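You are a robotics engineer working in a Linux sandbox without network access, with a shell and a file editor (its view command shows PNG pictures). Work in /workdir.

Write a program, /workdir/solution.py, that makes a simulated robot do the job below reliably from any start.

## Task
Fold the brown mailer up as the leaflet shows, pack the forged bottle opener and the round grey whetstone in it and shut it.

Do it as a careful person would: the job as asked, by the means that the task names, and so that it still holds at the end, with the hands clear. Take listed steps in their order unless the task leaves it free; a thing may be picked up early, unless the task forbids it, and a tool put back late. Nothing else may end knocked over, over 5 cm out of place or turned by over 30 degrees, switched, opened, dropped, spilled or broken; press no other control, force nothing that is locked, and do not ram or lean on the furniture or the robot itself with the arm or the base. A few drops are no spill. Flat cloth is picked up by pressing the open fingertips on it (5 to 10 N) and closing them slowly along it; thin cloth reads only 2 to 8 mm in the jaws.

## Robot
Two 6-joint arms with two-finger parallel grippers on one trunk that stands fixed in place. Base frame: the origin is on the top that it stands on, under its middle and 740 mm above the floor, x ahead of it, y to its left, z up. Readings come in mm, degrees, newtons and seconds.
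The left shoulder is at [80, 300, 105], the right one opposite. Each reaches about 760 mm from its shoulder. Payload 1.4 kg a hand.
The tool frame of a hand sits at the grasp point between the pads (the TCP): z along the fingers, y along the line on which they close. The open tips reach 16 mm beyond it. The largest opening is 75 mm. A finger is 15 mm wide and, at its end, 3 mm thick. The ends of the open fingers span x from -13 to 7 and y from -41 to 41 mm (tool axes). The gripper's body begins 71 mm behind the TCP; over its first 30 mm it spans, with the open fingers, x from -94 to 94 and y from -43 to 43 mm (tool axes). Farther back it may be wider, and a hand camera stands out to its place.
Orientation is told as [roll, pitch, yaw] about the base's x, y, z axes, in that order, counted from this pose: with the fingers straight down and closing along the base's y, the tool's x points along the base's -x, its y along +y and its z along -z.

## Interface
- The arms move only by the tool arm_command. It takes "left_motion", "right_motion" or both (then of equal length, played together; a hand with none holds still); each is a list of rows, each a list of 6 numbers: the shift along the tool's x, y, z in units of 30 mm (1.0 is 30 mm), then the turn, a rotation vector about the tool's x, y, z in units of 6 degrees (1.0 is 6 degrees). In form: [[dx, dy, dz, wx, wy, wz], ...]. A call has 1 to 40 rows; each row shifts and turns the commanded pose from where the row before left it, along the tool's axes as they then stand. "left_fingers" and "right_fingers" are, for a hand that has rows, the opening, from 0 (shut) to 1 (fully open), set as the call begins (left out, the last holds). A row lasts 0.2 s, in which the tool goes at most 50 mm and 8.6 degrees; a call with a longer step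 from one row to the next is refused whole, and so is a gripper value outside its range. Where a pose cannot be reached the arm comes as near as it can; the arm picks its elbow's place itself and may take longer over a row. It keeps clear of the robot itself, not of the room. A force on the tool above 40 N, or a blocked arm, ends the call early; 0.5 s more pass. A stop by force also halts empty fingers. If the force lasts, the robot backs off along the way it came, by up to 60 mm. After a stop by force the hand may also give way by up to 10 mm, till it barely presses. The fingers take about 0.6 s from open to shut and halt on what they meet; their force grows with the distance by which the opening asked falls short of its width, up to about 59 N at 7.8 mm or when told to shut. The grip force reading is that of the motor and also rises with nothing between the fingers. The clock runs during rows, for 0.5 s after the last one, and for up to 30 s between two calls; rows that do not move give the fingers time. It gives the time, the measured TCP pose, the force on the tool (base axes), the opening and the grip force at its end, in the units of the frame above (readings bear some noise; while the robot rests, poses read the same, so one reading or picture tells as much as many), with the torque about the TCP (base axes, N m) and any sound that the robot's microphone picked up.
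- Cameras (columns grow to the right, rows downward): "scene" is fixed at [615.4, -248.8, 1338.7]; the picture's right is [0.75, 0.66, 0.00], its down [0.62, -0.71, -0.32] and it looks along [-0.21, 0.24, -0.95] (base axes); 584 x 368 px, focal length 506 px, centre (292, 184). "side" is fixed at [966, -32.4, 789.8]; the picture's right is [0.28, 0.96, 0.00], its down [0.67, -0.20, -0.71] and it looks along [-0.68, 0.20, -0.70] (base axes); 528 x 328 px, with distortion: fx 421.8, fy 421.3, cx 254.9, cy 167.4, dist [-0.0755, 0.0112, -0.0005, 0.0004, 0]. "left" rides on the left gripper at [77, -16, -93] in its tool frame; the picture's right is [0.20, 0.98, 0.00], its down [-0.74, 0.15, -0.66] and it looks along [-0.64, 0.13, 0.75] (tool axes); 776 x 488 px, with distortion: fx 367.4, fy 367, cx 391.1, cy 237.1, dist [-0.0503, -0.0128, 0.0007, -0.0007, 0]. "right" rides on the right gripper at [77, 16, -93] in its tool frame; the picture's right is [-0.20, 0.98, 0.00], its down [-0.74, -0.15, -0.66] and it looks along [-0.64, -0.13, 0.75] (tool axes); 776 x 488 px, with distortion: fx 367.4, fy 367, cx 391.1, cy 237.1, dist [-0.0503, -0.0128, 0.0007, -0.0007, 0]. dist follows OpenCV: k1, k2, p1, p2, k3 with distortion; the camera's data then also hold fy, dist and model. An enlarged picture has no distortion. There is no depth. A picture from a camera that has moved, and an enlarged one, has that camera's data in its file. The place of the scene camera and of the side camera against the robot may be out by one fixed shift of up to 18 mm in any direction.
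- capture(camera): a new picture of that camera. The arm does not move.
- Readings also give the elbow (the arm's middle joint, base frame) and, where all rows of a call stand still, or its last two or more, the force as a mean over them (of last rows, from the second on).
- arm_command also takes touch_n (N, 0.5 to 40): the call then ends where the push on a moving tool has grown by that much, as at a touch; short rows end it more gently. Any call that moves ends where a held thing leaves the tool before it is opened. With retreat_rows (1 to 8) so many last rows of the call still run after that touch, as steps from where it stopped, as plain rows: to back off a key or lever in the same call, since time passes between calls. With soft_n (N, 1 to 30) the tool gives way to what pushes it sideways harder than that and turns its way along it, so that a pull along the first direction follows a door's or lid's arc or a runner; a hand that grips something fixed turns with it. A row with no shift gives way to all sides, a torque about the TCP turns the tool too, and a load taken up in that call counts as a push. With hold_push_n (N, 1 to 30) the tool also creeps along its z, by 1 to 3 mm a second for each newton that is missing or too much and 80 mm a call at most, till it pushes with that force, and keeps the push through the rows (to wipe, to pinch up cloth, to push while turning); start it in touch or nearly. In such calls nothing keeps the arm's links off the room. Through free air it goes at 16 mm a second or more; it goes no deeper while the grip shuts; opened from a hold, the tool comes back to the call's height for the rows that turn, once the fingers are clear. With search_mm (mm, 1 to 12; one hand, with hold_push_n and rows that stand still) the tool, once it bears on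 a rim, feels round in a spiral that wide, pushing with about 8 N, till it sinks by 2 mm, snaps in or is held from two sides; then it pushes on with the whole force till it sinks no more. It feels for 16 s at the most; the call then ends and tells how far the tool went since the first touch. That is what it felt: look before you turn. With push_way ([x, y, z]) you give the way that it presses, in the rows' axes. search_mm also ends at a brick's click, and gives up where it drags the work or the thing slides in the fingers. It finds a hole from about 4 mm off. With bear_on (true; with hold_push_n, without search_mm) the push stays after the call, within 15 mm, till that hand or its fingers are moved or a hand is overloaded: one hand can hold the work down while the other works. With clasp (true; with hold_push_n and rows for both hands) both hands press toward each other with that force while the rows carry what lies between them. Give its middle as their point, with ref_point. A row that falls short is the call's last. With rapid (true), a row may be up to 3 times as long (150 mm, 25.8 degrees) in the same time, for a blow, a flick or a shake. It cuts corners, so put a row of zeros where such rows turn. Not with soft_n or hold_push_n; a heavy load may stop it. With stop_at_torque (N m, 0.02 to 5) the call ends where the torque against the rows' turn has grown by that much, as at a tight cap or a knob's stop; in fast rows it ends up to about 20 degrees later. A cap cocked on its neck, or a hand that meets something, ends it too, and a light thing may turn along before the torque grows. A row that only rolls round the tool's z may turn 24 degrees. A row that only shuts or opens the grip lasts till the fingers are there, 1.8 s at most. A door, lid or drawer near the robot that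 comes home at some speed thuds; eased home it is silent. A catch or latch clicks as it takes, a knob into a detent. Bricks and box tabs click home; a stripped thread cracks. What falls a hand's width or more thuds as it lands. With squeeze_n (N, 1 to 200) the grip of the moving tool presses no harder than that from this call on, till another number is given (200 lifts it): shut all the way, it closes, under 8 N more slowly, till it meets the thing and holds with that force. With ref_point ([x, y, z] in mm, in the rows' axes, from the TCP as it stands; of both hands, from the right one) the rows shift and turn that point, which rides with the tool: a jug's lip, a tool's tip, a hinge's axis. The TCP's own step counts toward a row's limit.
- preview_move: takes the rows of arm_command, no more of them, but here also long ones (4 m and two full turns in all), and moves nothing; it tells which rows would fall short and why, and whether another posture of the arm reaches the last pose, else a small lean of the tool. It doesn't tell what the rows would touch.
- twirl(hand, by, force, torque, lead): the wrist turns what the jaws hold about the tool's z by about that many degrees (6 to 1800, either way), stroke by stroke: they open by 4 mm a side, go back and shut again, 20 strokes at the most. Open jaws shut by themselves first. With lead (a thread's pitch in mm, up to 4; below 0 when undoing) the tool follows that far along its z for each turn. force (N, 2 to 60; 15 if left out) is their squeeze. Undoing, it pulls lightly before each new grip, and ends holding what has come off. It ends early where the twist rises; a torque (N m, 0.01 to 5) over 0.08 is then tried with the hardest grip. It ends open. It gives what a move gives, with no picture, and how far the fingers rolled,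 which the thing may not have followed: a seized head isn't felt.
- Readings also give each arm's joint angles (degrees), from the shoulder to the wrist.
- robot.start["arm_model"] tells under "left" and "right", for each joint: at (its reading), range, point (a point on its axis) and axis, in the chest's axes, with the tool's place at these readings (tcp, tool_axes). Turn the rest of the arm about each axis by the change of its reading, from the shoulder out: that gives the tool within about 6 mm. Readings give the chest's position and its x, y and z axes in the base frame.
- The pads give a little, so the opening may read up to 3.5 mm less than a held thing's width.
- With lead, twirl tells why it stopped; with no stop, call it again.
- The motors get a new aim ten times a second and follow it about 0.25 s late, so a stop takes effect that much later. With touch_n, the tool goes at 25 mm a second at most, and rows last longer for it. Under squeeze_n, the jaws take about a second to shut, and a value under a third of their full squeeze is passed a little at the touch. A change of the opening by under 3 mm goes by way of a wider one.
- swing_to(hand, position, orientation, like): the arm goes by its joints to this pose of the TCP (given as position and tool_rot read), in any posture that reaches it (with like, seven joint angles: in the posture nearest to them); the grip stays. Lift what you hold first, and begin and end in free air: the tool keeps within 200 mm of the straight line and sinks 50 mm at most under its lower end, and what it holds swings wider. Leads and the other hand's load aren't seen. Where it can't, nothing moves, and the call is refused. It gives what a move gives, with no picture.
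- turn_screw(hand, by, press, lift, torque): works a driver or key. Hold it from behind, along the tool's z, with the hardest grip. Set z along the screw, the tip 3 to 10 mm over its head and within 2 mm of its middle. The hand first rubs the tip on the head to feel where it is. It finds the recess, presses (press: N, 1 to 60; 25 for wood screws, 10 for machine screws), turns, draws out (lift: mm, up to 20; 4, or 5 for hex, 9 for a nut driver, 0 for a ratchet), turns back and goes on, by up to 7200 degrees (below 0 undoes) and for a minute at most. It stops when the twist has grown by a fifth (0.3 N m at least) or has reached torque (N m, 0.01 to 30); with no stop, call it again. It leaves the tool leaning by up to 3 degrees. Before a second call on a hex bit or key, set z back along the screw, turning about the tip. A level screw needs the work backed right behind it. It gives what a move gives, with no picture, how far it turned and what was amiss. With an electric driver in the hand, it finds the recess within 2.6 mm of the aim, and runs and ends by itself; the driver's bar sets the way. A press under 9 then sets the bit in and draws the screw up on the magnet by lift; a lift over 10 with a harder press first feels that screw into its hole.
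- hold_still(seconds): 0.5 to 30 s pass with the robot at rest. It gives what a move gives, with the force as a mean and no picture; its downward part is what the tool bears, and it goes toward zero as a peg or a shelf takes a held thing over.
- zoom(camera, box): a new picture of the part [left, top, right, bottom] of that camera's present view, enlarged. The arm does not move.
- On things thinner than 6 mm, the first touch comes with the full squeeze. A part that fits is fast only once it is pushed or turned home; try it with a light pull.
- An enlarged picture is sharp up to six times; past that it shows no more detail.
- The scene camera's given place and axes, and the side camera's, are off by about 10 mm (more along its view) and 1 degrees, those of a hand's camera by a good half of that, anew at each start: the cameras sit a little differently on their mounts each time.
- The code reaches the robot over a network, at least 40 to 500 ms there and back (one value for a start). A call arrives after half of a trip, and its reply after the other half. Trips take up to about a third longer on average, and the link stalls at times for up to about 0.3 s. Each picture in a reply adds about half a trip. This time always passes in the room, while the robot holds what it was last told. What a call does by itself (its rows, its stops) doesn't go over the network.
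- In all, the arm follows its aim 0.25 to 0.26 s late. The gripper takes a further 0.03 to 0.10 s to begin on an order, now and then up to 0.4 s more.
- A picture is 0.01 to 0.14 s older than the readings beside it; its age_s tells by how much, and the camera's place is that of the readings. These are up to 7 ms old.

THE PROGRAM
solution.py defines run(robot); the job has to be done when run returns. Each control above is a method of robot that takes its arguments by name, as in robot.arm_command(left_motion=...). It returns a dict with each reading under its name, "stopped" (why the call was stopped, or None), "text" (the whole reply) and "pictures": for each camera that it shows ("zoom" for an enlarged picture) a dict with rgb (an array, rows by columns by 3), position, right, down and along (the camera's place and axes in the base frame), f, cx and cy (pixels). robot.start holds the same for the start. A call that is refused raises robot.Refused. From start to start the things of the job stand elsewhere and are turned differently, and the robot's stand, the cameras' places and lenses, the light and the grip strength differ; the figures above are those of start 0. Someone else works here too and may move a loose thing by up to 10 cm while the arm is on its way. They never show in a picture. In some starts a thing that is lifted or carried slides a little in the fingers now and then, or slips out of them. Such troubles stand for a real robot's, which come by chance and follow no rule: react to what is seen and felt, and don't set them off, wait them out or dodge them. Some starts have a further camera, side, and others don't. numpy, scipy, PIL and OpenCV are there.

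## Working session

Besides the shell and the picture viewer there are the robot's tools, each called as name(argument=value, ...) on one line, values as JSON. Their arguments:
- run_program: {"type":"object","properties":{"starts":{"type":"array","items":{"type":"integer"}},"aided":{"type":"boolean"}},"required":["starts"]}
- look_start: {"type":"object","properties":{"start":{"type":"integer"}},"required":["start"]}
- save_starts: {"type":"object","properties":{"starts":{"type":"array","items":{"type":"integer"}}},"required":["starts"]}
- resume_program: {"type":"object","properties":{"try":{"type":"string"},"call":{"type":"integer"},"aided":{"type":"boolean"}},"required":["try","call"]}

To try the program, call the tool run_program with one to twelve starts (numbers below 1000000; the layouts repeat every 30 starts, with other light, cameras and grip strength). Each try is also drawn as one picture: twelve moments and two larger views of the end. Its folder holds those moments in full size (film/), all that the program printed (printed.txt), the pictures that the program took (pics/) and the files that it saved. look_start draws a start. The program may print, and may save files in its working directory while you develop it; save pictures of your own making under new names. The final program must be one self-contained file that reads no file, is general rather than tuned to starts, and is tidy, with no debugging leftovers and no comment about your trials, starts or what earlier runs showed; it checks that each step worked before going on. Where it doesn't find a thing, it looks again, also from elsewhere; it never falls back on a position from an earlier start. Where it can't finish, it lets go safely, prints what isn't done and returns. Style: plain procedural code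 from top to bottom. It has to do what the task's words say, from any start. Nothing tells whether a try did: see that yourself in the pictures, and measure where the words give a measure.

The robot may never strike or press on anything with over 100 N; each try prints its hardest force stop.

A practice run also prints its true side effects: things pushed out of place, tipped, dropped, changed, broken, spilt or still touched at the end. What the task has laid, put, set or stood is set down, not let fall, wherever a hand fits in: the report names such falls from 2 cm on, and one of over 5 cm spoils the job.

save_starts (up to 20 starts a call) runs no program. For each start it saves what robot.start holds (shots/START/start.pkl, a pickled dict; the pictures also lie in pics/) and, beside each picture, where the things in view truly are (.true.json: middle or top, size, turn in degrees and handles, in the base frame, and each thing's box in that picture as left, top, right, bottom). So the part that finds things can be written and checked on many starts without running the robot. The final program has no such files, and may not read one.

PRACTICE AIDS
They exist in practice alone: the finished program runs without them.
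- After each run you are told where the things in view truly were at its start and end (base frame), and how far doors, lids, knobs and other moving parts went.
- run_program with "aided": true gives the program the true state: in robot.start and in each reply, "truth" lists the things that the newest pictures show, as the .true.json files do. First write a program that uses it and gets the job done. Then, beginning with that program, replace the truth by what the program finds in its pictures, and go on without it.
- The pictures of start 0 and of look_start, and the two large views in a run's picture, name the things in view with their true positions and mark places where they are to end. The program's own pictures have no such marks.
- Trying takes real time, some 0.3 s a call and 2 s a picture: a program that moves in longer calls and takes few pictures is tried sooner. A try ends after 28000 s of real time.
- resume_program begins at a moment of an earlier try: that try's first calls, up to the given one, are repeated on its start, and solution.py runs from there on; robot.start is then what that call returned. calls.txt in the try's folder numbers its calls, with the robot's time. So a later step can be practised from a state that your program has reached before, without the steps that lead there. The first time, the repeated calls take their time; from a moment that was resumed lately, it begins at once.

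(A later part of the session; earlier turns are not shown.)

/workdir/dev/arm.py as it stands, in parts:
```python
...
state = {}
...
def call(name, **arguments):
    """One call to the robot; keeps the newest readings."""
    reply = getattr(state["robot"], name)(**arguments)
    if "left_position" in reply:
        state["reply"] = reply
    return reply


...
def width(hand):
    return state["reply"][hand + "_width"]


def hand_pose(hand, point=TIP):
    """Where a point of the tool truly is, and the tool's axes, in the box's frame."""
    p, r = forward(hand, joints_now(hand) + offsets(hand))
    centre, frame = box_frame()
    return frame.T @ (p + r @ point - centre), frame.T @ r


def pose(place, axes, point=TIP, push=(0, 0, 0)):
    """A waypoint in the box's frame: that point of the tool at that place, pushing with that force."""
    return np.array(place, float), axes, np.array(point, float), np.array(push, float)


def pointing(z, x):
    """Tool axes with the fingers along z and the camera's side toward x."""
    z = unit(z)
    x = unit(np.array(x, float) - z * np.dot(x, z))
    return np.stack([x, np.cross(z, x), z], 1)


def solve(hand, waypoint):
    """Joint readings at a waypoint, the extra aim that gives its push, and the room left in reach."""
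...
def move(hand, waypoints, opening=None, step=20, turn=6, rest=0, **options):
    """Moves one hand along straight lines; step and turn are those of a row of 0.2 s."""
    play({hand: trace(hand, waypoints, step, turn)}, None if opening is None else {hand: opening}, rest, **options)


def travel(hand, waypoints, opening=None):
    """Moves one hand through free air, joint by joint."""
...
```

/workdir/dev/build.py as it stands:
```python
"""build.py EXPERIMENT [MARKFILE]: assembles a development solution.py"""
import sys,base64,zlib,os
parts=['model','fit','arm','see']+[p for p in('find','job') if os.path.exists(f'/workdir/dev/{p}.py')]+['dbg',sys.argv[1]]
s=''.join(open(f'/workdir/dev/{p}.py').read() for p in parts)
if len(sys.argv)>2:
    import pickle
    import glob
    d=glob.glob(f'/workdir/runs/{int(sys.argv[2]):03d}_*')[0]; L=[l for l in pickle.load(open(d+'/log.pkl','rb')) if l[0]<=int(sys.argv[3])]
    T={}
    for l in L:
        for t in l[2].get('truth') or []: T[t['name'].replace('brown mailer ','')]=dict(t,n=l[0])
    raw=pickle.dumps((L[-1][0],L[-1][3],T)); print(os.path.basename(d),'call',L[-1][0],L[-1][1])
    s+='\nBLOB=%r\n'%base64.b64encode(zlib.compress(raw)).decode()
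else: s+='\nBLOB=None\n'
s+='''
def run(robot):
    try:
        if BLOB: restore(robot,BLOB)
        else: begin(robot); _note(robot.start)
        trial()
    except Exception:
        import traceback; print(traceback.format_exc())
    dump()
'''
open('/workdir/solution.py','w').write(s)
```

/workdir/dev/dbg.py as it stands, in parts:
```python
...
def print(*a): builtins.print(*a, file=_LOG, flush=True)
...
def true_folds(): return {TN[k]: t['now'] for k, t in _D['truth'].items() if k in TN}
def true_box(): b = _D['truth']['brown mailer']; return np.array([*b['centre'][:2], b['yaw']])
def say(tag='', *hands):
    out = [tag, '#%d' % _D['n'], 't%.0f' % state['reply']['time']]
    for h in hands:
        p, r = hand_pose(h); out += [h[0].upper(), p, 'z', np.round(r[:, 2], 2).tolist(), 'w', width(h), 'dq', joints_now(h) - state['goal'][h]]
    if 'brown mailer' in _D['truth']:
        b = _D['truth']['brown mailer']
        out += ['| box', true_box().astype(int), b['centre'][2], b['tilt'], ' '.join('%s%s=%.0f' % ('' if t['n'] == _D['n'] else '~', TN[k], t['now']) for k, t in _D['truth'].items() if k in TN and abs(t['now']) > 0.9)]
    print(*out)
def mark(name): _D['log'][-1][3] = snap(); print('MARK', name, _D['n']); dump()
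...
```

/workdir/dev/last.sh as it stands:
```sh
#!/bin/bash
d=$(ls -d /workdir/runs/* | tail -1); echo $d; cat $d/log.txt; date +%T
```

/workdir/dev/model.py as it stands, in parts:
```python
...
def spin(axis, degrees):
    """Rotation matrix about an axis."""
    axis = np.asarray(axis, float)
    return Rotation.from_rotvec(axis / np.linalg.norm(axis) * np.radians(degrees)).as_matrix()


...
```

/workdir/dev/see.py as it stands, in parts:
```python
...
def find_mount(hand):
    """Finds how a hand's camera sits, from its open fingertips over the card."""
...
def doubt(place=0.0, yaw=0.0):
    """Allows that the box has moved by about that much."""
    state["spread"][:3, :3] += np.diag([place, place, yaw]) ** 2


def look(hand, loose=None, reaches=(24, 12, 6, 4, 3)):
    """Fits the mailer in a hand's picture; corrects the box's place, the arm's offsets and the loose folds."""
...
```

resume_program(try="013_start3", call=26, aided=true)

```text
start 3: the program ran to its end; ended at 90 s after 19 calls; force stops 0; side effects: none; picture: runs/015_start3/film.png
truly, at the start (base frame, mm): brown mailer middle [362.0, 213.0, 2.0], turned 75.0 degrees; forged bottle opener middle [224.0, -74.0, 9.0], turned -151.0 degrees; brown mailer inside top [358.0, 214.0, 3.0], turned 75.0 degrees; round grey whetstone middle [612.0, 291.0, 9.0], turned -126.0 degrees; brown mailer right outer wall middle [396.0, 336.0, 2.0], turned to -0.0 degrees (shut 90.0, open 0.0); brown mailer right front ear middle [471.0, 305.0, 2.0], turned to -0.0 degrees (shut 90.0, open 0.0); brown mailer right wall top middle [404.0, 368.0, 2.0], turned to 0.0 degrees (shut 90.0, open 0.0); brown mailer right back ear middle [315.0, 348.0, 2.0], turned to 0.0 degrees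 (shut 90.0, open 0.0); brown mailer right inner wall middle [413.0, 399.0, 2.0], turned to 0.0 degrees (shut 90.0, open 0.0); brown mailer front wall middle [441.0, 191.0, 2.0], turned to -0.0 degrees (shut 90.0, open 0.0); brown mailer back wall middle [282.0, 235.0, 2.0], turned to -0.0 degrees (shut 90.0, open 0.0); brown mailer right lid wing middle [233.0, 361.0, 2.0], turned to 0.0 degrees (shut 90.0, open 0.0); brown mailer lid middle [205.0, 256.0, 2.0], turned to -0.0 degrees (shut 90.0, open 0.0); brown mailer left outer wall middle [328.0, 89.0, 2.0], turned to -0.0 degrees (shut 90.0, open 0.0); brown mailer left front ear middle [408.0, 78.0, 2.0], turned to -0.0 degrees (shut 90.0, open 0.0); brown mailer left back ear middle [253.0, 121.0, 2.0], turned to 0.0 degrees (shut 90.0, open 0.0)
truly, at the end (base frame, mm): brown mailer middle [347.0, 216.0, 2.0], turned 76.0 degrees; forged bottle opener middle [224.0, -74.0, 9.0], turned -151.0 degrees; brown mailer inside top [343.0, 217.0, 3.0], turned 76.0 degrees; round grey whetstone middle [612.0, 291.0, 9.0], turned -126.0 degrees; brown mailer front wall middle [425.0, 196.0, 10.0], turned to 17.3 degrees (shut 90.0, open 0.0); brown mailer right front ear middle [453.0, 311.0, 10.0], turned to 0.0 degrees (shut 90.0, open 0.0); brown mailer right outer wall middle [378.0, 340.0, 2.0], turned to 0.0 degrees (shut 90.0, open 0.0); brown mailer right wall top middle [386.0, 372.0, 2.0], turned to -0.0 degrees (shut 90.0, open 0.0); brown mailer left front ear middle [396.0, 82.0, 10.0], turned to 0.0 degrees (shut 90.0, open 0.0); brown mailer back wall middle [268.0, 236.0, 2.0], turned to -0.0 degrees (shut 90.0, open 0.0); brown mailer right inner wall middle [394.0, 403.0, 2.0], turned to -0.0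 degrees (shut 90.0, open 0.0); brown mailer right back ear middle [298.0, 350.0, 2.0], turned to 0.1 degrees (shut 90.0, open 0.0); brown mailer left outer wall middle [316.0, 92.0, 2.0], turned to 0.1 degrees (shut 90.0, open 0.0); brown mailer left wall top middle [309.0, 60.0, 2.0], turned to -0.0 degrees (shut 90.0, open 0.0); brown mailer left back ear middle [241.0, 121.0, 2.0], turned to 0.0 degrees (shut 90.0, open 0.0); brown mailer left inner wall middle [301.0, 28.0, 2.0], turned to -0.0 degrees (shut 90.0, open 0.0)
truly, parts that move: brown mailer right outer wall turns from 90 (shut) to 0 (open) degrees: -0 at the start, -0 to 0.2 on the way, 0 at the end; brown mailer right front ear turns from 90 (shut) to 0 (open) degrees: -0 at the start, -0 to -0 on the way, 0 at the end; brown mailer right wall top turns from 90 (shut) to 0 (open) degrees: 0 at the start, 0 to 0 on the way, -0 at the end; brown mailer right back ear turns from 90 (shut) to 0 (open) degrees: 0 at the start, 0 to 0.1 on the way, 0.1 at the end; brown mailer right inner wall turns from 90 (shut) to 0 (open) degrees: 0 at the start, 0 to 0 on the way, -0 at the end; brown mailer front wall turns from 90 (shut) to 0 (open) degrees: -0 at the start, -0 to 44.9 on the way, 17.3 at the end; brown mailer back wall turns from 90 (shut) to 0 (open) degrees: -0 at the start, -0 to 0.1 on the way, -0 at the end; brown mailer right lid wing turns from 90 (shut) to 0 (open) degrees: 0 at the start, 0 to 0 on the way, 0 at the end
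```

```bash
/workdir/dev/last.sh
```

```text
/workdir/runs/015_start3
roll #27 t49 L [ 43.4 -83.7  10.7] z [0.01, -0.25, -0.97] w 59.3 dq [-0.1 -0.5  0.2 -0.3  0.5  0.4] | box [365 212  74] 2.0 0 front=18
      A [ 43.2 -54.    3. ] B [  43.6 -113.3   18.4] grip 8.4
open #28 t50 L [ 43.7 -90.2  13.6] z [0.01, -0.28, -0.96] w 74.4 dq [-0.2 -0.5 -0.  -1.5 -0.1  0.3] | box [365 212  75] 2.0 0 front=2
      A [ 43.5 -53.4   3. ] B [  43.9 -126.9   24.1] grip 0.1
wait #29 t53 L [ 43.8 -90.1  13.6] z [0.01, -0.28, -0.96] w 74.4 dq [-0.2 -0.5 -0.  -1.5 -0.1  0.2] | box [365 212  75] 2.0 0 front=2
      A [ 43.5 -53.3   3. ] B [  44.  -126.8   24.1] grip 0.1
   look left 31 good 193 0.88 chg [ 0.4  0.1 -0.3 -2.2  1.9 -5.2] box [361.6 213.8  75.8] dq [-1.6  2.3 -2.3  3.2 -2.2  0.6] front=3(1)
press #32 t57 L [ 40.3 -77.   -5.2] z [0.01, 0.06, -1.0] w 74.8 dq [ 0.1  0.   1.1 -0.8  0.5  0.1] | box [363 212  75] 2.0 0 front=2
      A [ 40.4 -38.7  -2.9] B [  40.3 -115.3   -7.5] grip 0.0
close #33 t64 L [ 40.1 -78.1  -5.7] z [0.01, 0.06, -1.0] w 66.5 dq [ 0.2  0.1  1.  -1.   0.6  0.2] | box [364 212  75] 2.0 0 front=2
      A [ 40.1 -43.9  -3.8] B [  40.1 -112.3   -7.7] grip 10.3
roll #34 t66 L [ 43.4 -71.8  11.3] z [0.01, -0.43, -0.9] w 50.7 dq [-0.2  0.2  0.5 -0.3  0.8 -0.2] | box [362 213  75] 2.0 0 front=6
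      A [ 43.4 -48.    0. ] B [ 43.4 -95.6  22.6] grip 0.1
open #35 t67 L [ 43.1 -81.5  17.7] z [0.01, -0.47, -0.88] w 74.2 dq [-0.3 -0.1  0.8 -3.  -0.1 -0.2] | box [362 213  75] 2.0 0 front=6
      A [ 43.3 -47.9  -0.3] B [  43.  -115.1   35.8] grip 0.0
wait #36 t70 L [ 43.1 -81.4  17.7] z [0.01, -0.47, -0.88] w 74.2 dq [-0.3 -0.1  0.8 -3.  -0.1 -0.2] | box [362 213  75] 2.0 0 front=6
      A [ 43.3 -47.8  -0.3] B [  43.  -114.9   35.8] grip 0.0
   look left 38 good 206 0.90 chg [-0.2  0.  -0.5  1.2 -6.  -0.2] box [356.7 213.7  76.3] dq [-1.7  2.4 -2.3  3.  -2.2  0.6] front=7(2)
press #39 t75 L [ 40.6 -77.9  -5.1] z [0.01, 0.07, -1.0] w 74.6 dq [ 0.2  0.5  0.3 -0.1  0.7  0.4] | box [356 214  75] 2.0 0 front=6
      A [ 40.4 -39.7  -2.5] B [  40.7 -116.1   -7.6] grip 0.0
close #40 t81 L [ 40.8 -80.2  -5.8] z [0.01, 0.06, -1.0] w 60.6 dq [ 0.2  0.6  0.4 -0.7  0.6  0.4] | box [359 213  75] 2.0 0 front=6
      A [ 40.7 -48.9  -4. ] B [  40.9 -111.4   -7.6] grip 11.8
roll #41 t84 L [ 42.9 -72.4  18.4] z [0.01, -0.61, -0.79] w 54.8 dq [-0.2  0.1  0.1  0.1  0.4  0.3] | box [356 214  75] 2.0 0 front=45
      A [ 42.7 -49.9   1.1] B [ 43.1 -94.9  35.7] grip 14.3
open #42 t85 L [ 43.  -78.7  24.3] z [0.01, -0.63, -0.77] w 74.1 dq [-0.1  0.  -0.1 -1.2  0.1  0.5] | box [356 214  75] 2.0 0 front=17
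      A [ 42.8 -49.2   0.2] B [  43.3 -108.1   48.4] grip 0.1
wait #43 t88 L [ 43.  -78.5  24.2] z [0.01, -0.63, -0.77] w 74.1 dq [-0.2 -0.  -0.1 -1.2  0.   0.5] | box [356 214  75] 2.0 0 front=17
      A [ 42.7 -49.1   0.1] B [  43.3 -108.    48.3] grip 0.1
   look left 45 good 193 0.91 chg [ 0.   0.1 -0.9 -0.8 -9.4  0.3] box [349.1 215.3  77.2] dq [-1.7  2.4 -2.4  3.  -2.2  0.6] front=18(1)
15:24:06
```

```bash
cd /workdir && cat > dev/e7.py <<'E'
def trial():
    h='left'; V=pointing((0,0,-1),(-1,0,0)); s=np.sign(V[1,1]); X=np.array([1,0,0])
    A=lambda: np.array([0,s*(width(h)/2+1),16]); B=lambda: np.array([0,-s*(width(h)/2+1),16])
    def show(t): say(t,h); print('      A',hand_pose(h,A())[0],'B',hand_pose(h,B())[0],'grip',state['reply'][h+'_grip_force'])
    def relook(): state['folds']=true_folds(); doubt(5,1); look(h,{'front':3})
    call('hold_still',seconds=6); show('held')
    a=hand_pose(h,A())[0]
    move(h,[],75,rest=1); show('open')
    move(h,[pose(a+[0,6,25],spin(X,-15)@V,A())]); relook()
    R=spin(X,3)@V
    move(h,[pose((40,-80,25),R),pose((40,-80,0),R),pose((40,-80,0),R,push=(0,0,-15))],step=8,rest=1); show('press')
    move(h,[],0,rest=2,squeeze_n=12); show('close')
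    a=hand_pose(h,A())[0]; a[2]=1
    move(h,[pose(a,spin(X,-40)@V,A(),(0,0,-15))],turn=4); show('roll')
    for deg in (25,10,0):
        move(h,[pose(a,spin(X,-deg)@V,A(),(0,0,-12))],turn=4,rest=1); show(deg)
    relook()
    mark('up')
E
python3 dev/build.py e7 15 41 && python3 dev/dry.py 3
```

```text
015_start3 call 41 arm_command
dry ok 22.399999999999995 s 2 pictures
```

resume_program(try="015_start3", call=41, aided=true)

```text
start 3: the program ran to its end; ended at 112 s after 11 calls; force stops 0; side effects: post box front is still touched; picture: runs/016_start3/film.png
truly, at the start (base frame, mm): brown mailer middle [362.0, 213.0, 2.0], turned 75.0 degrees; forged bottle opener middle [224.0, -74.0, 9.0], turned -151.0 degrees; brown mailer inside top [358.0, 214.0, 3.0], turned 75.0 degrees; round grey whetstone middle [612.0, 291.0, 9.0], turned -126.0 degrees; brown mailer right outer wall middle [396.0, 336.0, 2.0], turned to -0.0 degrees (shut 90.0, open 0.0); brown mailer right front ear middle [471.0, 305.0, 2.0], turned to -0.0 degrees (shut 90.0, open 0.0); brown mailer right wall top middle [404.0, 368.0, 2.0], turned to 0.0 degrees (shut 90.0, open 0.0); brown mailer right back ear middle [315.0, 348.0, 2.0], turned to 0.0 degrees (shut 90.0, open 0.0); brown mailer right inner wall middle [413.0, 399.0, 2.0], turned to 0.0 degrees (shut 90.0, open 0.0); brown mailer front wall middle [441.0, 191.0, 2.0], turned to -0.0 degrees (shut 90.0, open 0.0); brown mailer back wall middle [282.0, 235.0, 2.0], turned to -0.0 degrees (shut 90.0, open 0.0); brown mailer right lid wing middle [233.0, 361.0, 2.0], turned to 0.0 degrees (shut 90.0, open 0.0); brown mailer lid middle [205.0, 256.0, 2.0], turned to -0.0 degrees (shut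 90.0, open 0.0); brown mailer left outer wall middle [328.0, 89.0, 2.0], turned to -0.0 degrees (shut 90.0, open 0.0); brown mailer left front ear middle [408.0, 78.0, 2.0], turned to -0.0 degrees (shut 90.0, open 0.0); brown mailer left back ear middle [253.0, 121.0, 2.0], turned to 0.0 degrees (shut 90.0, open 0.0)
truly, at the end (base frame, mm): brown mailer middle [349.0, 216.0, 2.0], turned 76.0 degrees; forged bottle opener middle [224.0, -74.0, 9.0], turned -151.0 degrees; brown mailer inside top [345.0, 217.0, 3.0], turned 76.0 degrees; round grey whetstone middle [612.0, 291.0, 9.0], turned -126.0 degrees; brown mailer front wall middle [425.0, 197.0, 15.0], turned to 27.5 degrees (shut 90.0, open 0.0); brown mailer right front ear middle [452.0, 312.0, 14.0], turned to 0.0 degrees (shut 90.0, open 0.0); brown mailer right outer wall middle [379.0, 340.0, 2.0], turned to 0.5 degrees (shut 90.0, open 0.0); brown mailer right wall top middle [387.0, 372.0, 2.0], turned to -0.1 degrees (shut 90.0, open 0.0); brown mailer left front ear middle [396.0, 83.0, 14.0], turned to 0.0 degrees (shut 90.0, open 0.0); brown mailer back wall middle [269.0, 236.0, 2.0], turned to -0.0 degrees (shut 90.0, open 0.0); brown mailer right inner wall middle [394.0, 404.0, 2.0], turned to -0.0 degrees (shut 90.0, open 0.0); brown mailer right back ear middle [298.0, 350.0, 2.0], turned to 0.2 degrees (shut 90.0, open 0.0); brown mailer left outer wall middle [318.0, 92.0, 2.0], turned to 0.0 degrees (shut 90.0, open 0.0); brown mailer left wall top middle [310.0, 60.0, 2.0], turned to -0.0 degrees (shut 90.0, open 0.0); brown mailer left back ear middle [242.0, 121.0, 2.0], turned to 0.0 degrees (shut 90.0, open 0.0); brown mailer lid middle [191.0, 255.0, 2.0], turned to 0.0 degrees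 (shut 90.0, open 0.0)
truly, parts that move: brown mailer right outer wall turns from 90 (shut) to 0 (open) degrees: -0 at the start, -0 to 0.5 on the way, 0.5 at the end; brown mailer right front ear turns from 90 (shut) to 0 (open) degrees: -0 at the start, -0 to -0 on the way, 0 at the end; brown mailer right wall top turns from 90 (shut) to 0 (open) degrees: 0 at the start, -0.1 to 0 on the way, -0.1 at the end; brown mailer right back ear turns from 90 (shut) to 0 (open) degrees: 0 at the start, 0 to 0.2 on the way, 0.2 at the end; brown mailer right inner wall turns from 90 (shut) to 0 (open) degrees: 0 at the start, 0 to 0 on the way, -0 at the end; brown mailer front wall turns from 90 (shut) to 0 (open) degrees: -0 at the start, -0 to 67.1 on the way, 27.5 at the end; brown mailer back wall turns from 90 (shut) to 0 (open) degrees: -0 at the start, -0 to 0.1 on the way, -0 at the end; brown mailer right lid wing turns from 90 (shut) to 0 (open) degrees: 0 at the start, 0 to 0 on the way, 0 at the end
```

```bash
/workdir/dev/last.sh
```

```text
/workdir/runs/016_start3
held #42 t91 L [ 42.8 -72.2  18.4] z [0.01, -0.61, -0.79] w 54.8 dq [-0.2 -0.   0.4 -0.2  0.4  0.3] | box [356 214  75] 2.0 0 front=45
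      A [ 42.5 -49.8   1. ] B [ 43.1 -94.6  35.8] grip 14.4
open #43 t92 L [ 43.1 -78.5  24.4] z [0.01, -0.63, -0.77] w 74.3 dq [-0.2 -0.  -0.1 -1.2 -0.   0.4] | box [356 214  75] 2.0 0 front=22
      A [ 42.9 -49.    0.3] B [  43.3 -108.    48.6] grip 0.1
   look left 45 good 168 0.79 chg [  0.1   0.1  -1.1  -1.6 -10.4  -0.7] box [347.2 216.   77.4] dq [-1.7  2.4 -2.3  3.  -2.2  0.6] front=22(1)
press #46 t97 L [ 41.3 -77.8  -5.4] z [0.01, 0.06, -1.0] w 74.6 dq [ 0.1  0.4  0.6 -0.5  0.8  0.3] | box [346 217  76] 2.0 0 front=22
      A [ 41.2 -39.6  -3. ] B [  41.5 -116.    -7.9] grip 0.0
close #47 t103 L [ 41.3 -78.3  -5.9] z [0.01, 0.06, -1.0] w 57.0 dq [ 0.1  0.5  0.6 -0.6  0.7  0.3] | box [350 216  76] 2.0 0 front=22
      A [ 41.2 -48.9  -4.1] B [  41.4 -107.8   -7.7] grip 9.2
roll #48 t106 L [ 42.6 -70.4  18. ] z [0.01, -0.64, -0.77] w 50.7 dq [-0.2  0.1  0.4 -0.4  0.2 -0.1] | box [348 216  76] 2.0 0 front=67
      A [ 42.6 -50.2   1.1] B [ 42.6 -90.7  34.9] grip 8.0
25 #49 t108 L [ 40.6 -75.7  11.9] z [-0.0, -0.43, -0.9] w 50.6 dq [ 0.1  0.4 -0.1 -0.8 -0.3 -0.5] | box [348 216  76] 2.0 0 front=52
      A [ 40.9 -52.    0.6] B [ 40.4 -99.4  23.3] grip 7.6
10 #50 t110 L [ 41.1 -79.2   4.3] z [0.0, -0.19, -0.98] w 50.4 dq [ 0.1  0.2  0.2 -1.3 -0.  -0.2] | box [349 216  76] 2.0 0 front=38
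      A [ 41.3 -53.4  -0.6] B [  40.9 -104.9    9.3] grip 7.3
0 #51 t111 L [ 40.9 -79.8  -1.8] z [0.0, -0.01, -1.0] w 50.4 dq [ 0.2  0.4  0.1 -1.3  0.1 -0.1] | box [349 216  76] 2.0 0 front=28
      A [ 41.1 -53.6  -2.1] B [  40.8 -106.    -1.4] grip 7.9
   look left 52 good 196 0.85 chg [-0.2 -0.   0.   0.3  0.   3.4] box [347.2 215.8  77.4] dq [-1.7  2.  -2.3  3.2 -2.2  0.6] front=27(1)
MARK up 52
15:27:42
```

```bash
cd /workdir && cat > dev/e7.py <<'E'
def trial():
    h='left'; V=pointing((0,0,-1),(-1,0,0)); s=np.sign(V[1,1]); X=np.array([1,0,0])
    A=lambda: np.array([0,s*(width(h)/2+1),16]); B=lambda: np.array([0,-s*(width(h)/2+1),16])
    def show(t): say(t,h)
    def relook(): state['folds']=true_folds(); doubt(5,1); look(h,{'front':3})
    def at(deg,r,push=0): return pose((40,-52.5-r*np.cos(np.radians(deg)),1.5+r*np.sin(np.radians(deg))),spin(X,90-deg)@V,push=(0,0,-push))
    call('hold_still',seconds=5); show('held')
    move(h,[],75,rest=1); show('open')
    move(h,[pose((40,-80,70),V)]); relook()
    tilt=max(t for t in (0,5,10,15,20,25) if solve(h,at(90-t,60))[2]>2 and solve(h,at(90-t,25))[2]>2); print('tilt',tilt)
    R=spin(X,tilt)@V
    move(h,[pose((40,-75,50),R),pose((40,-70,20),R)],60); show('over')
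    move(h,[],0,rest=2,squeeze_n=25); show('clamp')
    for deg,hold in ((90,0),(90,5),(110,0),(110,5),(130,0),(130,5),(145,0),(145,10)):
        d0=true_folds()['front']
        move(h,[at(d,22,4) for d in np.linspace(max(d0,90-tilt),deg,4)],0,turn=5); show((deg,hold))
        if hold: call('hold_still',seconds=hold)
        move(h,[at(max(deg-45,80),22,0)],60,turn=5); show('   free')
        call('hold_still',seconds=2); show('   free')
        move(h,[],0,rest=2)
    move(h,[at(100,80)],75); relook(); call('hold_still',seconds=20); show('   free')
E
python3 dev/build.py e7 16 48 && python3 dev/dry.py 3
```

```text
016_start3 call 48 arm_command
dry ok 128.9 s 2 pictures
```

resume_program(try="016_start3", call=48, aided=true)

```text
start 3: the program ran to its end; ended at 243 s after 45 calls; force stops 0; side effects: none; picture: runs/017_start3/film.png
truly, at the start (base frame, mm): brown mailer middle [362.0, 213.0, 2.0], turned 75.0 degrees; forged bottle opener middle [224.0, -74.0, 9.0], turned -151.0 degrees; brown mailer inside top [358.0, 214.0, 3.0], turned 75.0 degrees; round grey whetstone middle [612.0, 291.0, 9.0], turned -126.0 degrees; brown mailer right outer wall middle [396.0, 336.0, 2.0], turned to -0.0 degrees (shut 90.0, open 0.0); brown mailer right front ear middle [471.0, 305.0, 2.0], turned to -0.0 degrees (shut 90.0, open 0.0); brown mailer right wall top middle [404.0, 368.0, 2.0], turned to 0.0 degrees (shut 90.0, open 0.0); brown mailer right back ear middle [315.0, 348.0, 2.0], turned to 0.0 degrees (shut 90.0, open 0.0); brown mailer right inner wall middle [413.0, 399.0, 2.0], turned to 0.0 degrees (shut 90.0, open 0.0); brown mailer front wall middle [441.0, 191.0, 2.0], turned to -0.0 degrees (shut 90.0, open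 0.0); brown mailer back wall middle [282.0, 235.0, 2.0], turned to -0.0 degrees (shut 90.0, open 0.0); brown mailer right lid wing middle [233.0, 361.0, 2.0], turned to 0.0 degrees (shut 90.0, open 0.0); brown mailer lid middle [205.0, 256.0, 2.0], turned to -0.0 degrees (shut 90.0, open 0.0); brown mailer left outer wall middle [328.0, 89.0, 2.0], turned to -0.0 degrees (shut 90.0, open 0.0); brown mailer left front ear middle [408.0, 78.0, 2.0], turned to -0.0 degrees (shut 90.0, open 0.0); brown mailer left back ear middle [253.0, 121.0, 2.0], turned to 0.0 degrees (shut 90.0, open 0.0)
truly, at the end (base frame, mm): brown mailer middle [224.0, 245.0, 2.0], turned 69.0 degrees; forged bottle opener middle [224.0, -74.0, 9.0], turned -151.0 degrees; brown mailer inside top [220.0, 246.0, 4.0], turned 69.0 degrees; round grey whetstone middle [612.0, 291.0, 9.0], turned -126.0 degrees; brown mailer front wall middle [298.0, 216.0, 12.0], turned to 21.7 degrees (shut 90.0, open 0.0); brown mailer right front ear middle [339.0, 327.0, 12.0], turned to 0.2 degrees (shut 90.0, open 0.0); brown mailer right outer wall middle [269.0, 364.0, 4.0], turned to 2.7 degrees (shut 90.0, open 0.0); brown mailer right wall top middle [281.0, 395.0, 5.0], turned to 1.7 degrees (shut 90.0, open 0.0); brown mailer left front ear middle [255.0, 107.0, 12.0], turned to 0.0 degrees (shut 90.0, open 0.0); brown mailer right inner wall middle [293.0, 425.0, 9.0], turned to 1.4 degrees (shut 90.0, open 0.0); brown mailer left outer wall middle [178.0, 125.0, 2.0], turned to 0.2 degrees (shut 90.0, open 0.0); brown mailer right back ear middle [191.0, 384.0, 3.0], turned to 1.3 degrees (shut 90.0, open 0.0); brown mailer back wall middle [147.0, 274.0, 3.0], turned to -0.8 degrees (shut 90.0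, open 0.0); brown mailer left wall top middle [166.0, 95.0, 2.0], turned to -0.1 degrees (shut 90.0, open 0.0); brown mailer left back ear middle [106.0, 163.0, 3.0], turned to 0.2 degrees (shut 90.0, open 0.0); brown mailer left inner wall middle [155.0, 64.0, 2.0], turned to -0.0 degrees (shut 90.0, open 0.0)
truly, parts that move: brown mailer right outer wall turns from 90 (shut) to 0 (open) degrees: -0 at the start, -0 to 2.7 on the way, 2.7 at the end; brown mailer right front ear turns from 90 (shut) to 0 (open) degrees: -0 at the start, -0 to 0.2 on the way, 0.2 at the end; brown mailer right wall top turns from 90 (shut) to 0 (open) degrees: 0 at the start, -0.1 to 2.2 on the way, 1.7 at the end; brown mailer right back ear turns from 90 (shut) to 0 (open) degrees: 0 at the start, -1.2 to 1.4 on the way, 1.3 at the end; brown mailer right inner wall turns from 90 (shut) to 0 (open) degrees: 0 at the start, 0 to 2.1 on the way, 1.4 at the end; brown mailer front wall turns from 90 (shut) to 0 (open) degrees: -0 at the start, -0 to 67.1 on the way, 21.7 at the end; brown mailer back wall turns from 90 (shut) to 0 (open) degrees: -0 at the start, -2 to 0.2 on the way, -0.8 at the end; brown mailer right lid wing turns from 90 (shut) to 0 (open) degrees: 0 at the start, 0 to 0 on the way, 0 at the end
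```

```bash
/workdir/dev/last.sh
```

```text
/workdir/runs/017_start3
held #49 t112 L [ 42.7 -70.4  17.9] z [0.01, -0.64, -0.77] w 50.7 dq [-0.2  0.1  0.4 -0.4  0.2 -0.1] | box [348 216  76] 2.0 0 front=67
open #50 t113 L [ 42.8 -76.4  25.8] z [0.01, -0.67, -0.75] w 73.7 dq [-0.1 -0.4  0.2 -1.6 -0.1  0.3] | box [347 217  76] 2.0 0 front=36
   look left 52 good 53 0.13 chg [-0.1 -0.1 -1.5  1.7 -1.1 -1.7] box [345.4 213.1  78.4] dq [-1.6  2.6 -2.2  2.9 -2.2  0.4] front=35(3)
tilt 10
over #53 t117 L [ 39.8 -71.6  23.9] z [0.01, 0.16, -0.99] w 59.5 dq [ 0.2 -0.7  0.  -0.1  0.3  0.4] | box [324 221  78] 2.0 0 front=36
clamp #54 t118 L [ 39.2 -66.9  18. ] z [-0.01, 0.18, -0.98] w 40.3 dq [-0.1  0.1  0.5  0.1 -0.3 -0.5] | box [324 221  78] 2.0 0 front=36
(90, 0) #55 t120 L [ 42.8 -47.7  25.3] z [0.01, 0.01, -1.0] w 15.4 dq [-0.3 -0.5  0.2  0.8  0.5 -0.3] | box [319 223  78] 2.0 0 front=58
   free #56 t122 L [ 41.  -54.3  21. ] z [0.01, 0.17, -0.98] w 60.0 dq [-0.  -0.3  1.  -0.7  0.3 -0. ] | box [312 224  79] 2.0 0 front=37
   free #57 t124 L [ 40.5 -54.7  21.5] z [0.01, 0.17, -0.98] w 60.0 dq [ 0.1 -0.2  0.7 -0.5  0.3  0. ] | box [312 224  79] 2.0 0 front=37
(90, 5) #59 t127 L [ 41.6 -50.6  23.7] z [0.0, 0.0, -1.0] w 16.3 dq [-0.2 -0.3  0.3  0.   0.3 -0.1] | box [311 224  78] 2.0 0 front=42
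   free #61 t134 L [ 40.3 -56.1  21.1] z [0.0, 0.18, -0.98] w 59.5 dq [ 0.1  0.3  0.1 -0.1  0.2  0. ] | box [311 224  78] 2.0 0 front=37
   free #62 t137 L [ 40.4 -56.3  21. ] z [0.0, 0.18, -0.98] w 59.5 dq [ 0.1  0.3  0.  -0.1  0.2  0. ] | box [311 224  78] 2.0 0 front=37
(110, 0) #64 t141 L [ 42.8 -45.2  35.5] z [0.01, -0.36, -0.93] w 17.0 dq [-0.3 -1.9 -1.1  2.   0.2 -0.2] | box [311 224  78] 2.0 0 front=56
   free #65 t143 L [ 41.1 -54.9  22.6] z [0.0, 0.18, -0.98] w 59.7 dq [-0.1 -0.1  0.2  0.   0.2  0.1] | box [304 225  79] 2.0 0 front=31
   free #66 t146 L [ 41.  -55.3  22.8] z [0.0, 0.18, -0.98] w 59.7 dq [-0.1  0.1 -0.   0.2  0.3  0.1] | box [304 225  79] 2.0 0 front=31
(110, 5) #68 t149 L [ 43.  -47.8  30. ] z [0.01, -0.36, -0.93] w 15.3 dq [-0.2 -1.2 -0.3  0.1  0.3  0.3] | box [303 226  79] 2.0 0 front=38
   free #70 t157 L [ 41.3 -53.7  22.2] z [0.01, 0.17, -0.99] w 60.3 dq [-0.  -0.6  1.1 -0.6  0.4  0. ] | box [301 226  79] 2.0 0 front=35
   free #71 t160 L [ 41.1 -54.4  21.8] z [0.01, 0.18, -0.98] w 60.3 dq [-0.  -0.2  0.6 -0.3  0.4  0. ] | box [301 226  79] 2.0 0 front=35
(130, 0) #73 t165 L [ 40.1 -31.2  11.4] z [0.0, -0.62, -0.78] w 0.2 dq [-0.2  0.1  0.5  1.1  0.3 -0.6] | box [287 228  78] 9.0 8 front=17 back=-2
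   free #74 t167 L [ 41.3 -54.2  22.1] z [0.01, 0.09, -1.0] w 60.0 dq [-0.   0.2 -0.  -0.   0.4  0.1] | box [272 231  80] 2.0 1 front=22
   free #75 t170 L [ 41.2 -54.5  22.1] z [0.01, 0.09, -1.0] w 60.0 dq [-0.   0.2 -0.1 -0.   0.3  0.1] | box [272 231  80] 2.0 1 front=22
(130, 5) #77 t175 L [ 37.8 -31.9  11.4] z [-0.01, -0.61, -0.79] w 0.0 dq [ 0.1  0.5  0.   1.6  0.  -0.4] | box [260 233  78] 3.0 2 front=15
   free #79 t183 L [ 40.4 -52.3  21.6] z [0.01, 0.09, -1.0] w 60.5 dq [ 0.1 -0.1  0.6 -0.2  0.4  0.3] | box [240 244  73] 2.0 1 front=22 outer+=2 top+=2 inner+=2
   free #80 t186 L [ 40.2 -53.   21.6] z [0.01, 0.09, -1.0] w 60.5 dq [ 0.1  0.1  0.3 -0.1  0.3  0.3] | box [240 244  73] 2.0 1 front=22 outer+=2 top+=2 inner+=2
(145, 0) #82 t192 L [ 39.  -26.    1.3] z [-0.0, -0.79, -0.61] w 0.1 dq [-0.1  0.8  0.5  1.6  0.3 -0.4] | box [234 245  72] 6.0 5 front=14 outer+=2 top+=2 back=-1 back ear+=-1 inner+=2
   free #83 t194 L [ 40.9 -47.6  20.9] z [0.0, -0.17, -0.99] w 59.3 dq [-0.2  0.   0.5 -0.4  0.   0.1] | box [230 244  71] 2.0 1 front=22 outer+=2 top+=2 back ear+=1 inner+=2
   free #84 t197 L [ 40.8 -47.7  21.2] z [0.0, -0.17, -0.99] w 59.3 dq [-0.1  0.1  0.4 -0.3  0.   0.1] | box [230 244  71] 2.0 1 front=22 outer+=2 top+=2 back ear+=1 inner+=2
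(145, 10) #86 t203 L [ 40.4 -24.5   1.5] z [-0.01, -0.79, -0.62] w 0.0 dq [-0.8  0.4  0.4  2.5 -0.4 -0.8] | box [225 247  70] 8.0 7 front=18 outer+=1 top+=1 inner+=1
   free #88 t216 L [ 40.3 -47.9  21.3] z [-0.0, -0.17, -0.99] w 60.0 dq [-0.2  0.2  0.2 -0.1 -0.2  0. ] | box [224 245  69] 2.0 1 front=22 outer+=3 top+=2 back ear+=1 inner+=1
   free #89 t219 L [ 40.4 -48.3  21.5] z [-0.0, -0.17, -0.99] w 60.0 dq [-0.2  0.2  0.1 -0.1 -0.2  0. ] | box [224 245  69] 2.0 1 front=22 outer+=3 top+=2 back ear+=1 inner+=1
   look left 92 FAILED
   free #93 t243 L [ 41.6 -39.7  80.9] z [-0.0, -0.18, -0.98] w 75.1 dq [-0.4 -0.1  0.  -0.4 -0.4 -0.5] | box [224 245  69] 2.0 1 front=22 outer+=3 top+=2 back ear+=1 inner+=1
15:32:08
```

```bash
cd /workdir && cat > dev/e7.py <<'E'
def trial():
    h='left'; V=pointing((0,0,-1),(-1,0,0)); X=np.array([1,0,0])
    def fr(t): print(t,'t%.0f'%state['reply']['time'],hand_pose(h)[0],true_box(),'front',true_folds()['front'])
    state['belief'][:3]=true_box()+[-1,0,1]
    g='right'; H=pointing((0.7,0,-1),(0,-1,0)); H=max([pointing((0.7,0,-1),(k,0,0)) for k in(1,-1)],key=lambda R:solve(g,pose((-60,25,30),R))[2])
    travel(g,[pose((-90,60,120),H),pose((-65,60,40),H)],75); print(find_mount(g)); state['folds']=true_folds(); look(g,reaches=(40,24,12,6,4,3))
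    move(g,[pose((-60,8,15),H),pose((-60,8,2),H),pose((-60,8,2),H,push=(0,0,-18))],step=8); say('hold',g)
    p,R=hand_pose(h); move(h,[pose(p+[0,0,50],R),pose((60,-125,70),V)],75); move(h,[pose((60,-118,18),V)],0); fr('ready'); mark('ready')
    arc=lambda d,r: pose((60,-52.5-r*np.cos(np.radians(d))-4*np.sin(np.radians(d)),1.5+r*np.sin(np.radians(d))-2*np.cos(np.radians(d))),V)
    move(h,[arc(25,48),arc(40,42),arc(60,42),arc(75,42)],step=6); fr('75')
    for deg,hold in ((90,0),(90,6),(115,0),(115,6),(140,0),(140,6),(165,0),(165,6),(165,25)):
        move(h,[arc(d,42) for d in np.arange(75,deg+1,10)]+[arc(deg,42)],step=10); fr((deg,hold))
        if hold: call('hold_still',seconds=hold)
        move(h,[arc(d,42) for d in np.arange(deg,70,-15)]+[pose((60,-112,36),V)],step=15); fr('   free')
        if hold: call('hold_still',seconds=4); fr('   free')
    call('hold_still',seconds=30); fr('   free'); state['folds']=true_folds(); look(h,{'front':3}); look(g,{'front':3})
E
python3 dev/build.py e7 17 50 && python3 dev/dry.py 3
```

```text
017_start3 call 50 arm_command
dry ok 167.5 s 3 pictures
```

resume_program(try="017_start3", call=50, aided=true)

```text
start 3: the program ran to its end; ended at 282 s after 38 calls; force stops 0; side effects: post box is still touched; post box left back ear is still touched; post box left side is still touched; picture: runs/018_start3/film.png
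truly, at the start (base frame, mm): brown mailer middle [362.0, 213.0, 2.0], turned 75.0 degrees; forged bottle opener middle [224.0, -74.0, 9.0], turned -151.0 degrees; brown mailer inside top [358.0, 214.0, 3.0], turned 75.0 degrees; round grey whetstone middle [612.0, 291.0, 9.0], turned -126.0 degrees; brown mailer right outer wall middle [396.0, 336.0, 2.0], turned to -0.0 degrees (shut 90.0, open 0.0); brown mailer right front ear middle [471.0, 305.0, 2.0], turned to -0.0 degrees (shut 90.0, open 0.0); brown mailer right wall top middle [404.0, 368.0, 2.0], turned to 0.0 degrees (shut 90.0, open 0.0); brown mailer right back ear middle [315.0, 348.0, 2.0], turned to 0.0 degrees (shut 90.0, open 0.0); brown mailer right inner wall middle [413.0, 399.0, 2.0], turned to 0.0 degrees (shut 90.0, open 0.0); brown mailer front wall middle [441.0, 191.0, 2.0], turned to -0.0 degrees (shut 90.0, open 0.0); brown mailer back wall middle [282.0, 235.0, 2.0], turned to -0.0 degrees (shut 90.0, open 0.0); brown mailer right lid wing middle [233.0, 361.0, 2.0], turned to 0.0 degrees (shut 90.0, open 0.0); brown mailer lid middle [205.0, 256.0, 2.0], turned to -0.0 degrees (shut 90.0, open 0.0); brown mailer left outer wall middle [328.0, 89.0, 2.0], turned to -0.0 degrees (shut 90.0, open 0.0); brown mailer left front ear middle [408.0, 78.0, 2.0], turned to -0.0 degrees (shut 90.0, open 0.0); brown mailer left back ear middle [253.0, 121.0, 2.0], turned to 0.0 degrees (shut 90.0, open 0.0)
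truly, at the end (base frame, mm): brown mailer middle [410.0, 237.0, 2.0], turned 73.0 degrees; forged bottle opener middle [224.0, -74.0, 9.0], turned -151.0 degrees; brown mailer inside top [406.0, 238.0, 3.0], turned 73.0 degrees; round grey whetstone middle [612.0, 291.0, 9.0], turned -126.0 degrees; brown mailer left back ear middle [298.0, 149.0, 2.0], turned to -0.0 degrees (shut 90.0, open 0.0); brown mailer back wall middle [331.0, 262.0, 2.0], turned to 0.0 degrees (shut 90.0, open 0.0); brown mailer left outer wall middle [371.0, 115.0, 2.0], turned to -0.0 degrees (shut 90.0, open 0.0); brown mailer left wall top middle [362.0, 84.0, 2.0], turned to 0.4 degrees (shut 90.0, open 0.0); brown mailer left inner wall middle [352.0, 53.0, 2.0], turned to 0.0 degrees (shut 90.0, open 0.0); brown mailer right back ear middle [368.0, 374.0, 2.0], turned to 0.3 degrees (shut 90.0, open 0.0); brown mailer left lid wing middle [222.0, 182.0, 2.0], turned to 0.2 degrees (shut 90.0, open 0.0); brown mailer right outer wall middle [448.0, 359.0, 2.0], turned to 0.1 degrees (shut 90.0, open 0.0); brown mailer front wall middle [483.0, 214.0, 18.0], turned to 35.0 degrees (shut 90.0, open 0.0); brown mailer left front ear middle [446.0, 102.0, 18.0], turned to -0.0 degrees (shut 90.0, open 0.0); brown mailer lid middle [255.0, 286.0, 2.0], turned to 0.0 degrees (shut 90.0, open 0.0); brown mailer right wall top middle [458.0, 391.0, 2.0], turned to -0.1 degrees (shut 90.0, open 0.0)
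truly, parts that move: brown mailer right outer wall turns from 90 (shut) to 0 (open) degrees: -0 at the start, -0 to 0.9 on the way, 0.1 at the end; brown mailer right front ear turns from 90 (shut) to 0 (open) degrees: -0 at the start, -0 to -0 on the way, 0 at the end; brown mailer right wall top turns from 90 (shut) to 0 (open) degrees: 0 at the start, -0.1 to 0 on the way, -0.1 at the end; brown mailer right back ear turns from 90 (shut) to 0 (open) degrees: 0 at the start, 0 to 0.4 on the way, 0.3 at the end; brown mailer right inner wall turns from 90 (shut) to 0 (open) degrees: 0 at the start, 0 to 0 on the way, -0 at the end; brown mailer front wall turns from 90 (shut) to 0 (open) degrees: -0 at the start, -0 to 67.1 on the way, 35 at the end; brown mailer back wall turns from 90 (shut) to 0 (open) degrees: -0 at the start, -0.1 to 0.1 on the way, 0 at the end; brown mailer right lid wing turns from 90 (shut) to 0 (open) degrees: 0 at the start, 0 to 0 on the way, 0 at the end
```

```bash
/workdir/dev/last.sh
```

```text
/workdir/runs/018_start3
True
   look right 53 good 481 0.74 chg [ 0.6 -0.1 -1.   7.7  3.6 -7.3] box [345.9 216.   77.1] dq [ 0.5  1.5 -0.6 -1.1  0.3  1.6] 
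hold #54 t123 R [-59.9  40.2  19.9] z [0.57, 0.08, -0.82] w 73.8 dq [ 2.5 -2.5 -0.1  3.4 -3.2 -3.4] | box [361 240  81] 2.0 0 front=36
ready t126 [ 94.  -68.9  17.2] [364. 257.  86.] front 36.1
MARK ready 56
75 t127 [ 95.5 -62.7  13. ] [364. 257.  86.] front 35.1
(90, 0) t128 [ 93.4 -55.4   7.8] [364. 257.  86.] front 35.1
   free t128 [ 91.2 -52.3   5.2] [364. 257.  86.] front 35.1
(90, 6) t131 [ 67.8 -13.6   6.3] [363. 257.  87.] front 35.1
   free t139 [ 62.7 -34.5   3.9] [374. 253.  84.] front 35.1
   free t144 [ 62.6 -34.9   3.9] [375. 253.  84.] front 35.1
(115, 0) t147 [65.9 -9.9  4.9] [374. 253.  84.] front 35.1
   free t149 [ 60.4 -33.9   3.9] [386. 248.  80.] front 35.1
(115, 6) t152 [ 67.2 -11.6   4.6] [386. 248.  80.] front 35.1
   free t161 [ 61.7 -33.1   3.5] [395. 244.  77.] front 35.1
   free t165 [ 61.6 -33.5   3.6] [395. 243.  77.] front 35.1
(140, 0) t168 [ 69.3 -10.1   0.1] [395. 244.  77.] front 35.1
   free t171 [ 62.9 -33.6   3.9] [400. 240.  75.] front 35.1
(140, 6) t174 [70.6 -9.9  0.2] [399. 242.  76.] front 35.1
   free t183 [ 64.2 -33.2   3.9] [403. 239.  74.] front 35.1
   free t188 [ 64.1 -33.4   4. ] [404. 239.  74.] front 35.1
(165, 0) t192 [ 72.3 -22.6  -2.8] [402. 240.  75.] front 35.1
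   free t195 [ 63.2 -32.7   4.1] [406. 238.  74.] front 35.1
(165, 6) t198 [ 72.4 -23.9  -2.9] [403. 241.  75.] front 35.1
   free t208 [ 63.3 -32.3   3.9] [407. 238.  73.] front 35.1
   free t213 [ 63.1 -32.7   4. ] [408. 237.  73.] front 35.1
(165, 25) t217 [ 73.3 -23.3  -2.8] [404. 241.  75.] front 35.1
   free t245 [ 63.4 -32.6   3.9] [409. 238.  73.] front 35.0
   free t250 [ 63.3 -32.9   3.9] [409. 238.  73.] front 35.0
   free t281 [ 62.9 -34.    4. ] [410. 237.  73.] front 35.0
   look left 87 FAILED
   look right 88 good 47 0.07 chg [ 0.4 -0.8  0.1  1.3  3.3  0.5] box [346.1 216.   77.3] dq [ 0.6  1.4 -0.5 -1.2 -0.1  1.4] front=35(2)
15:57:37
```

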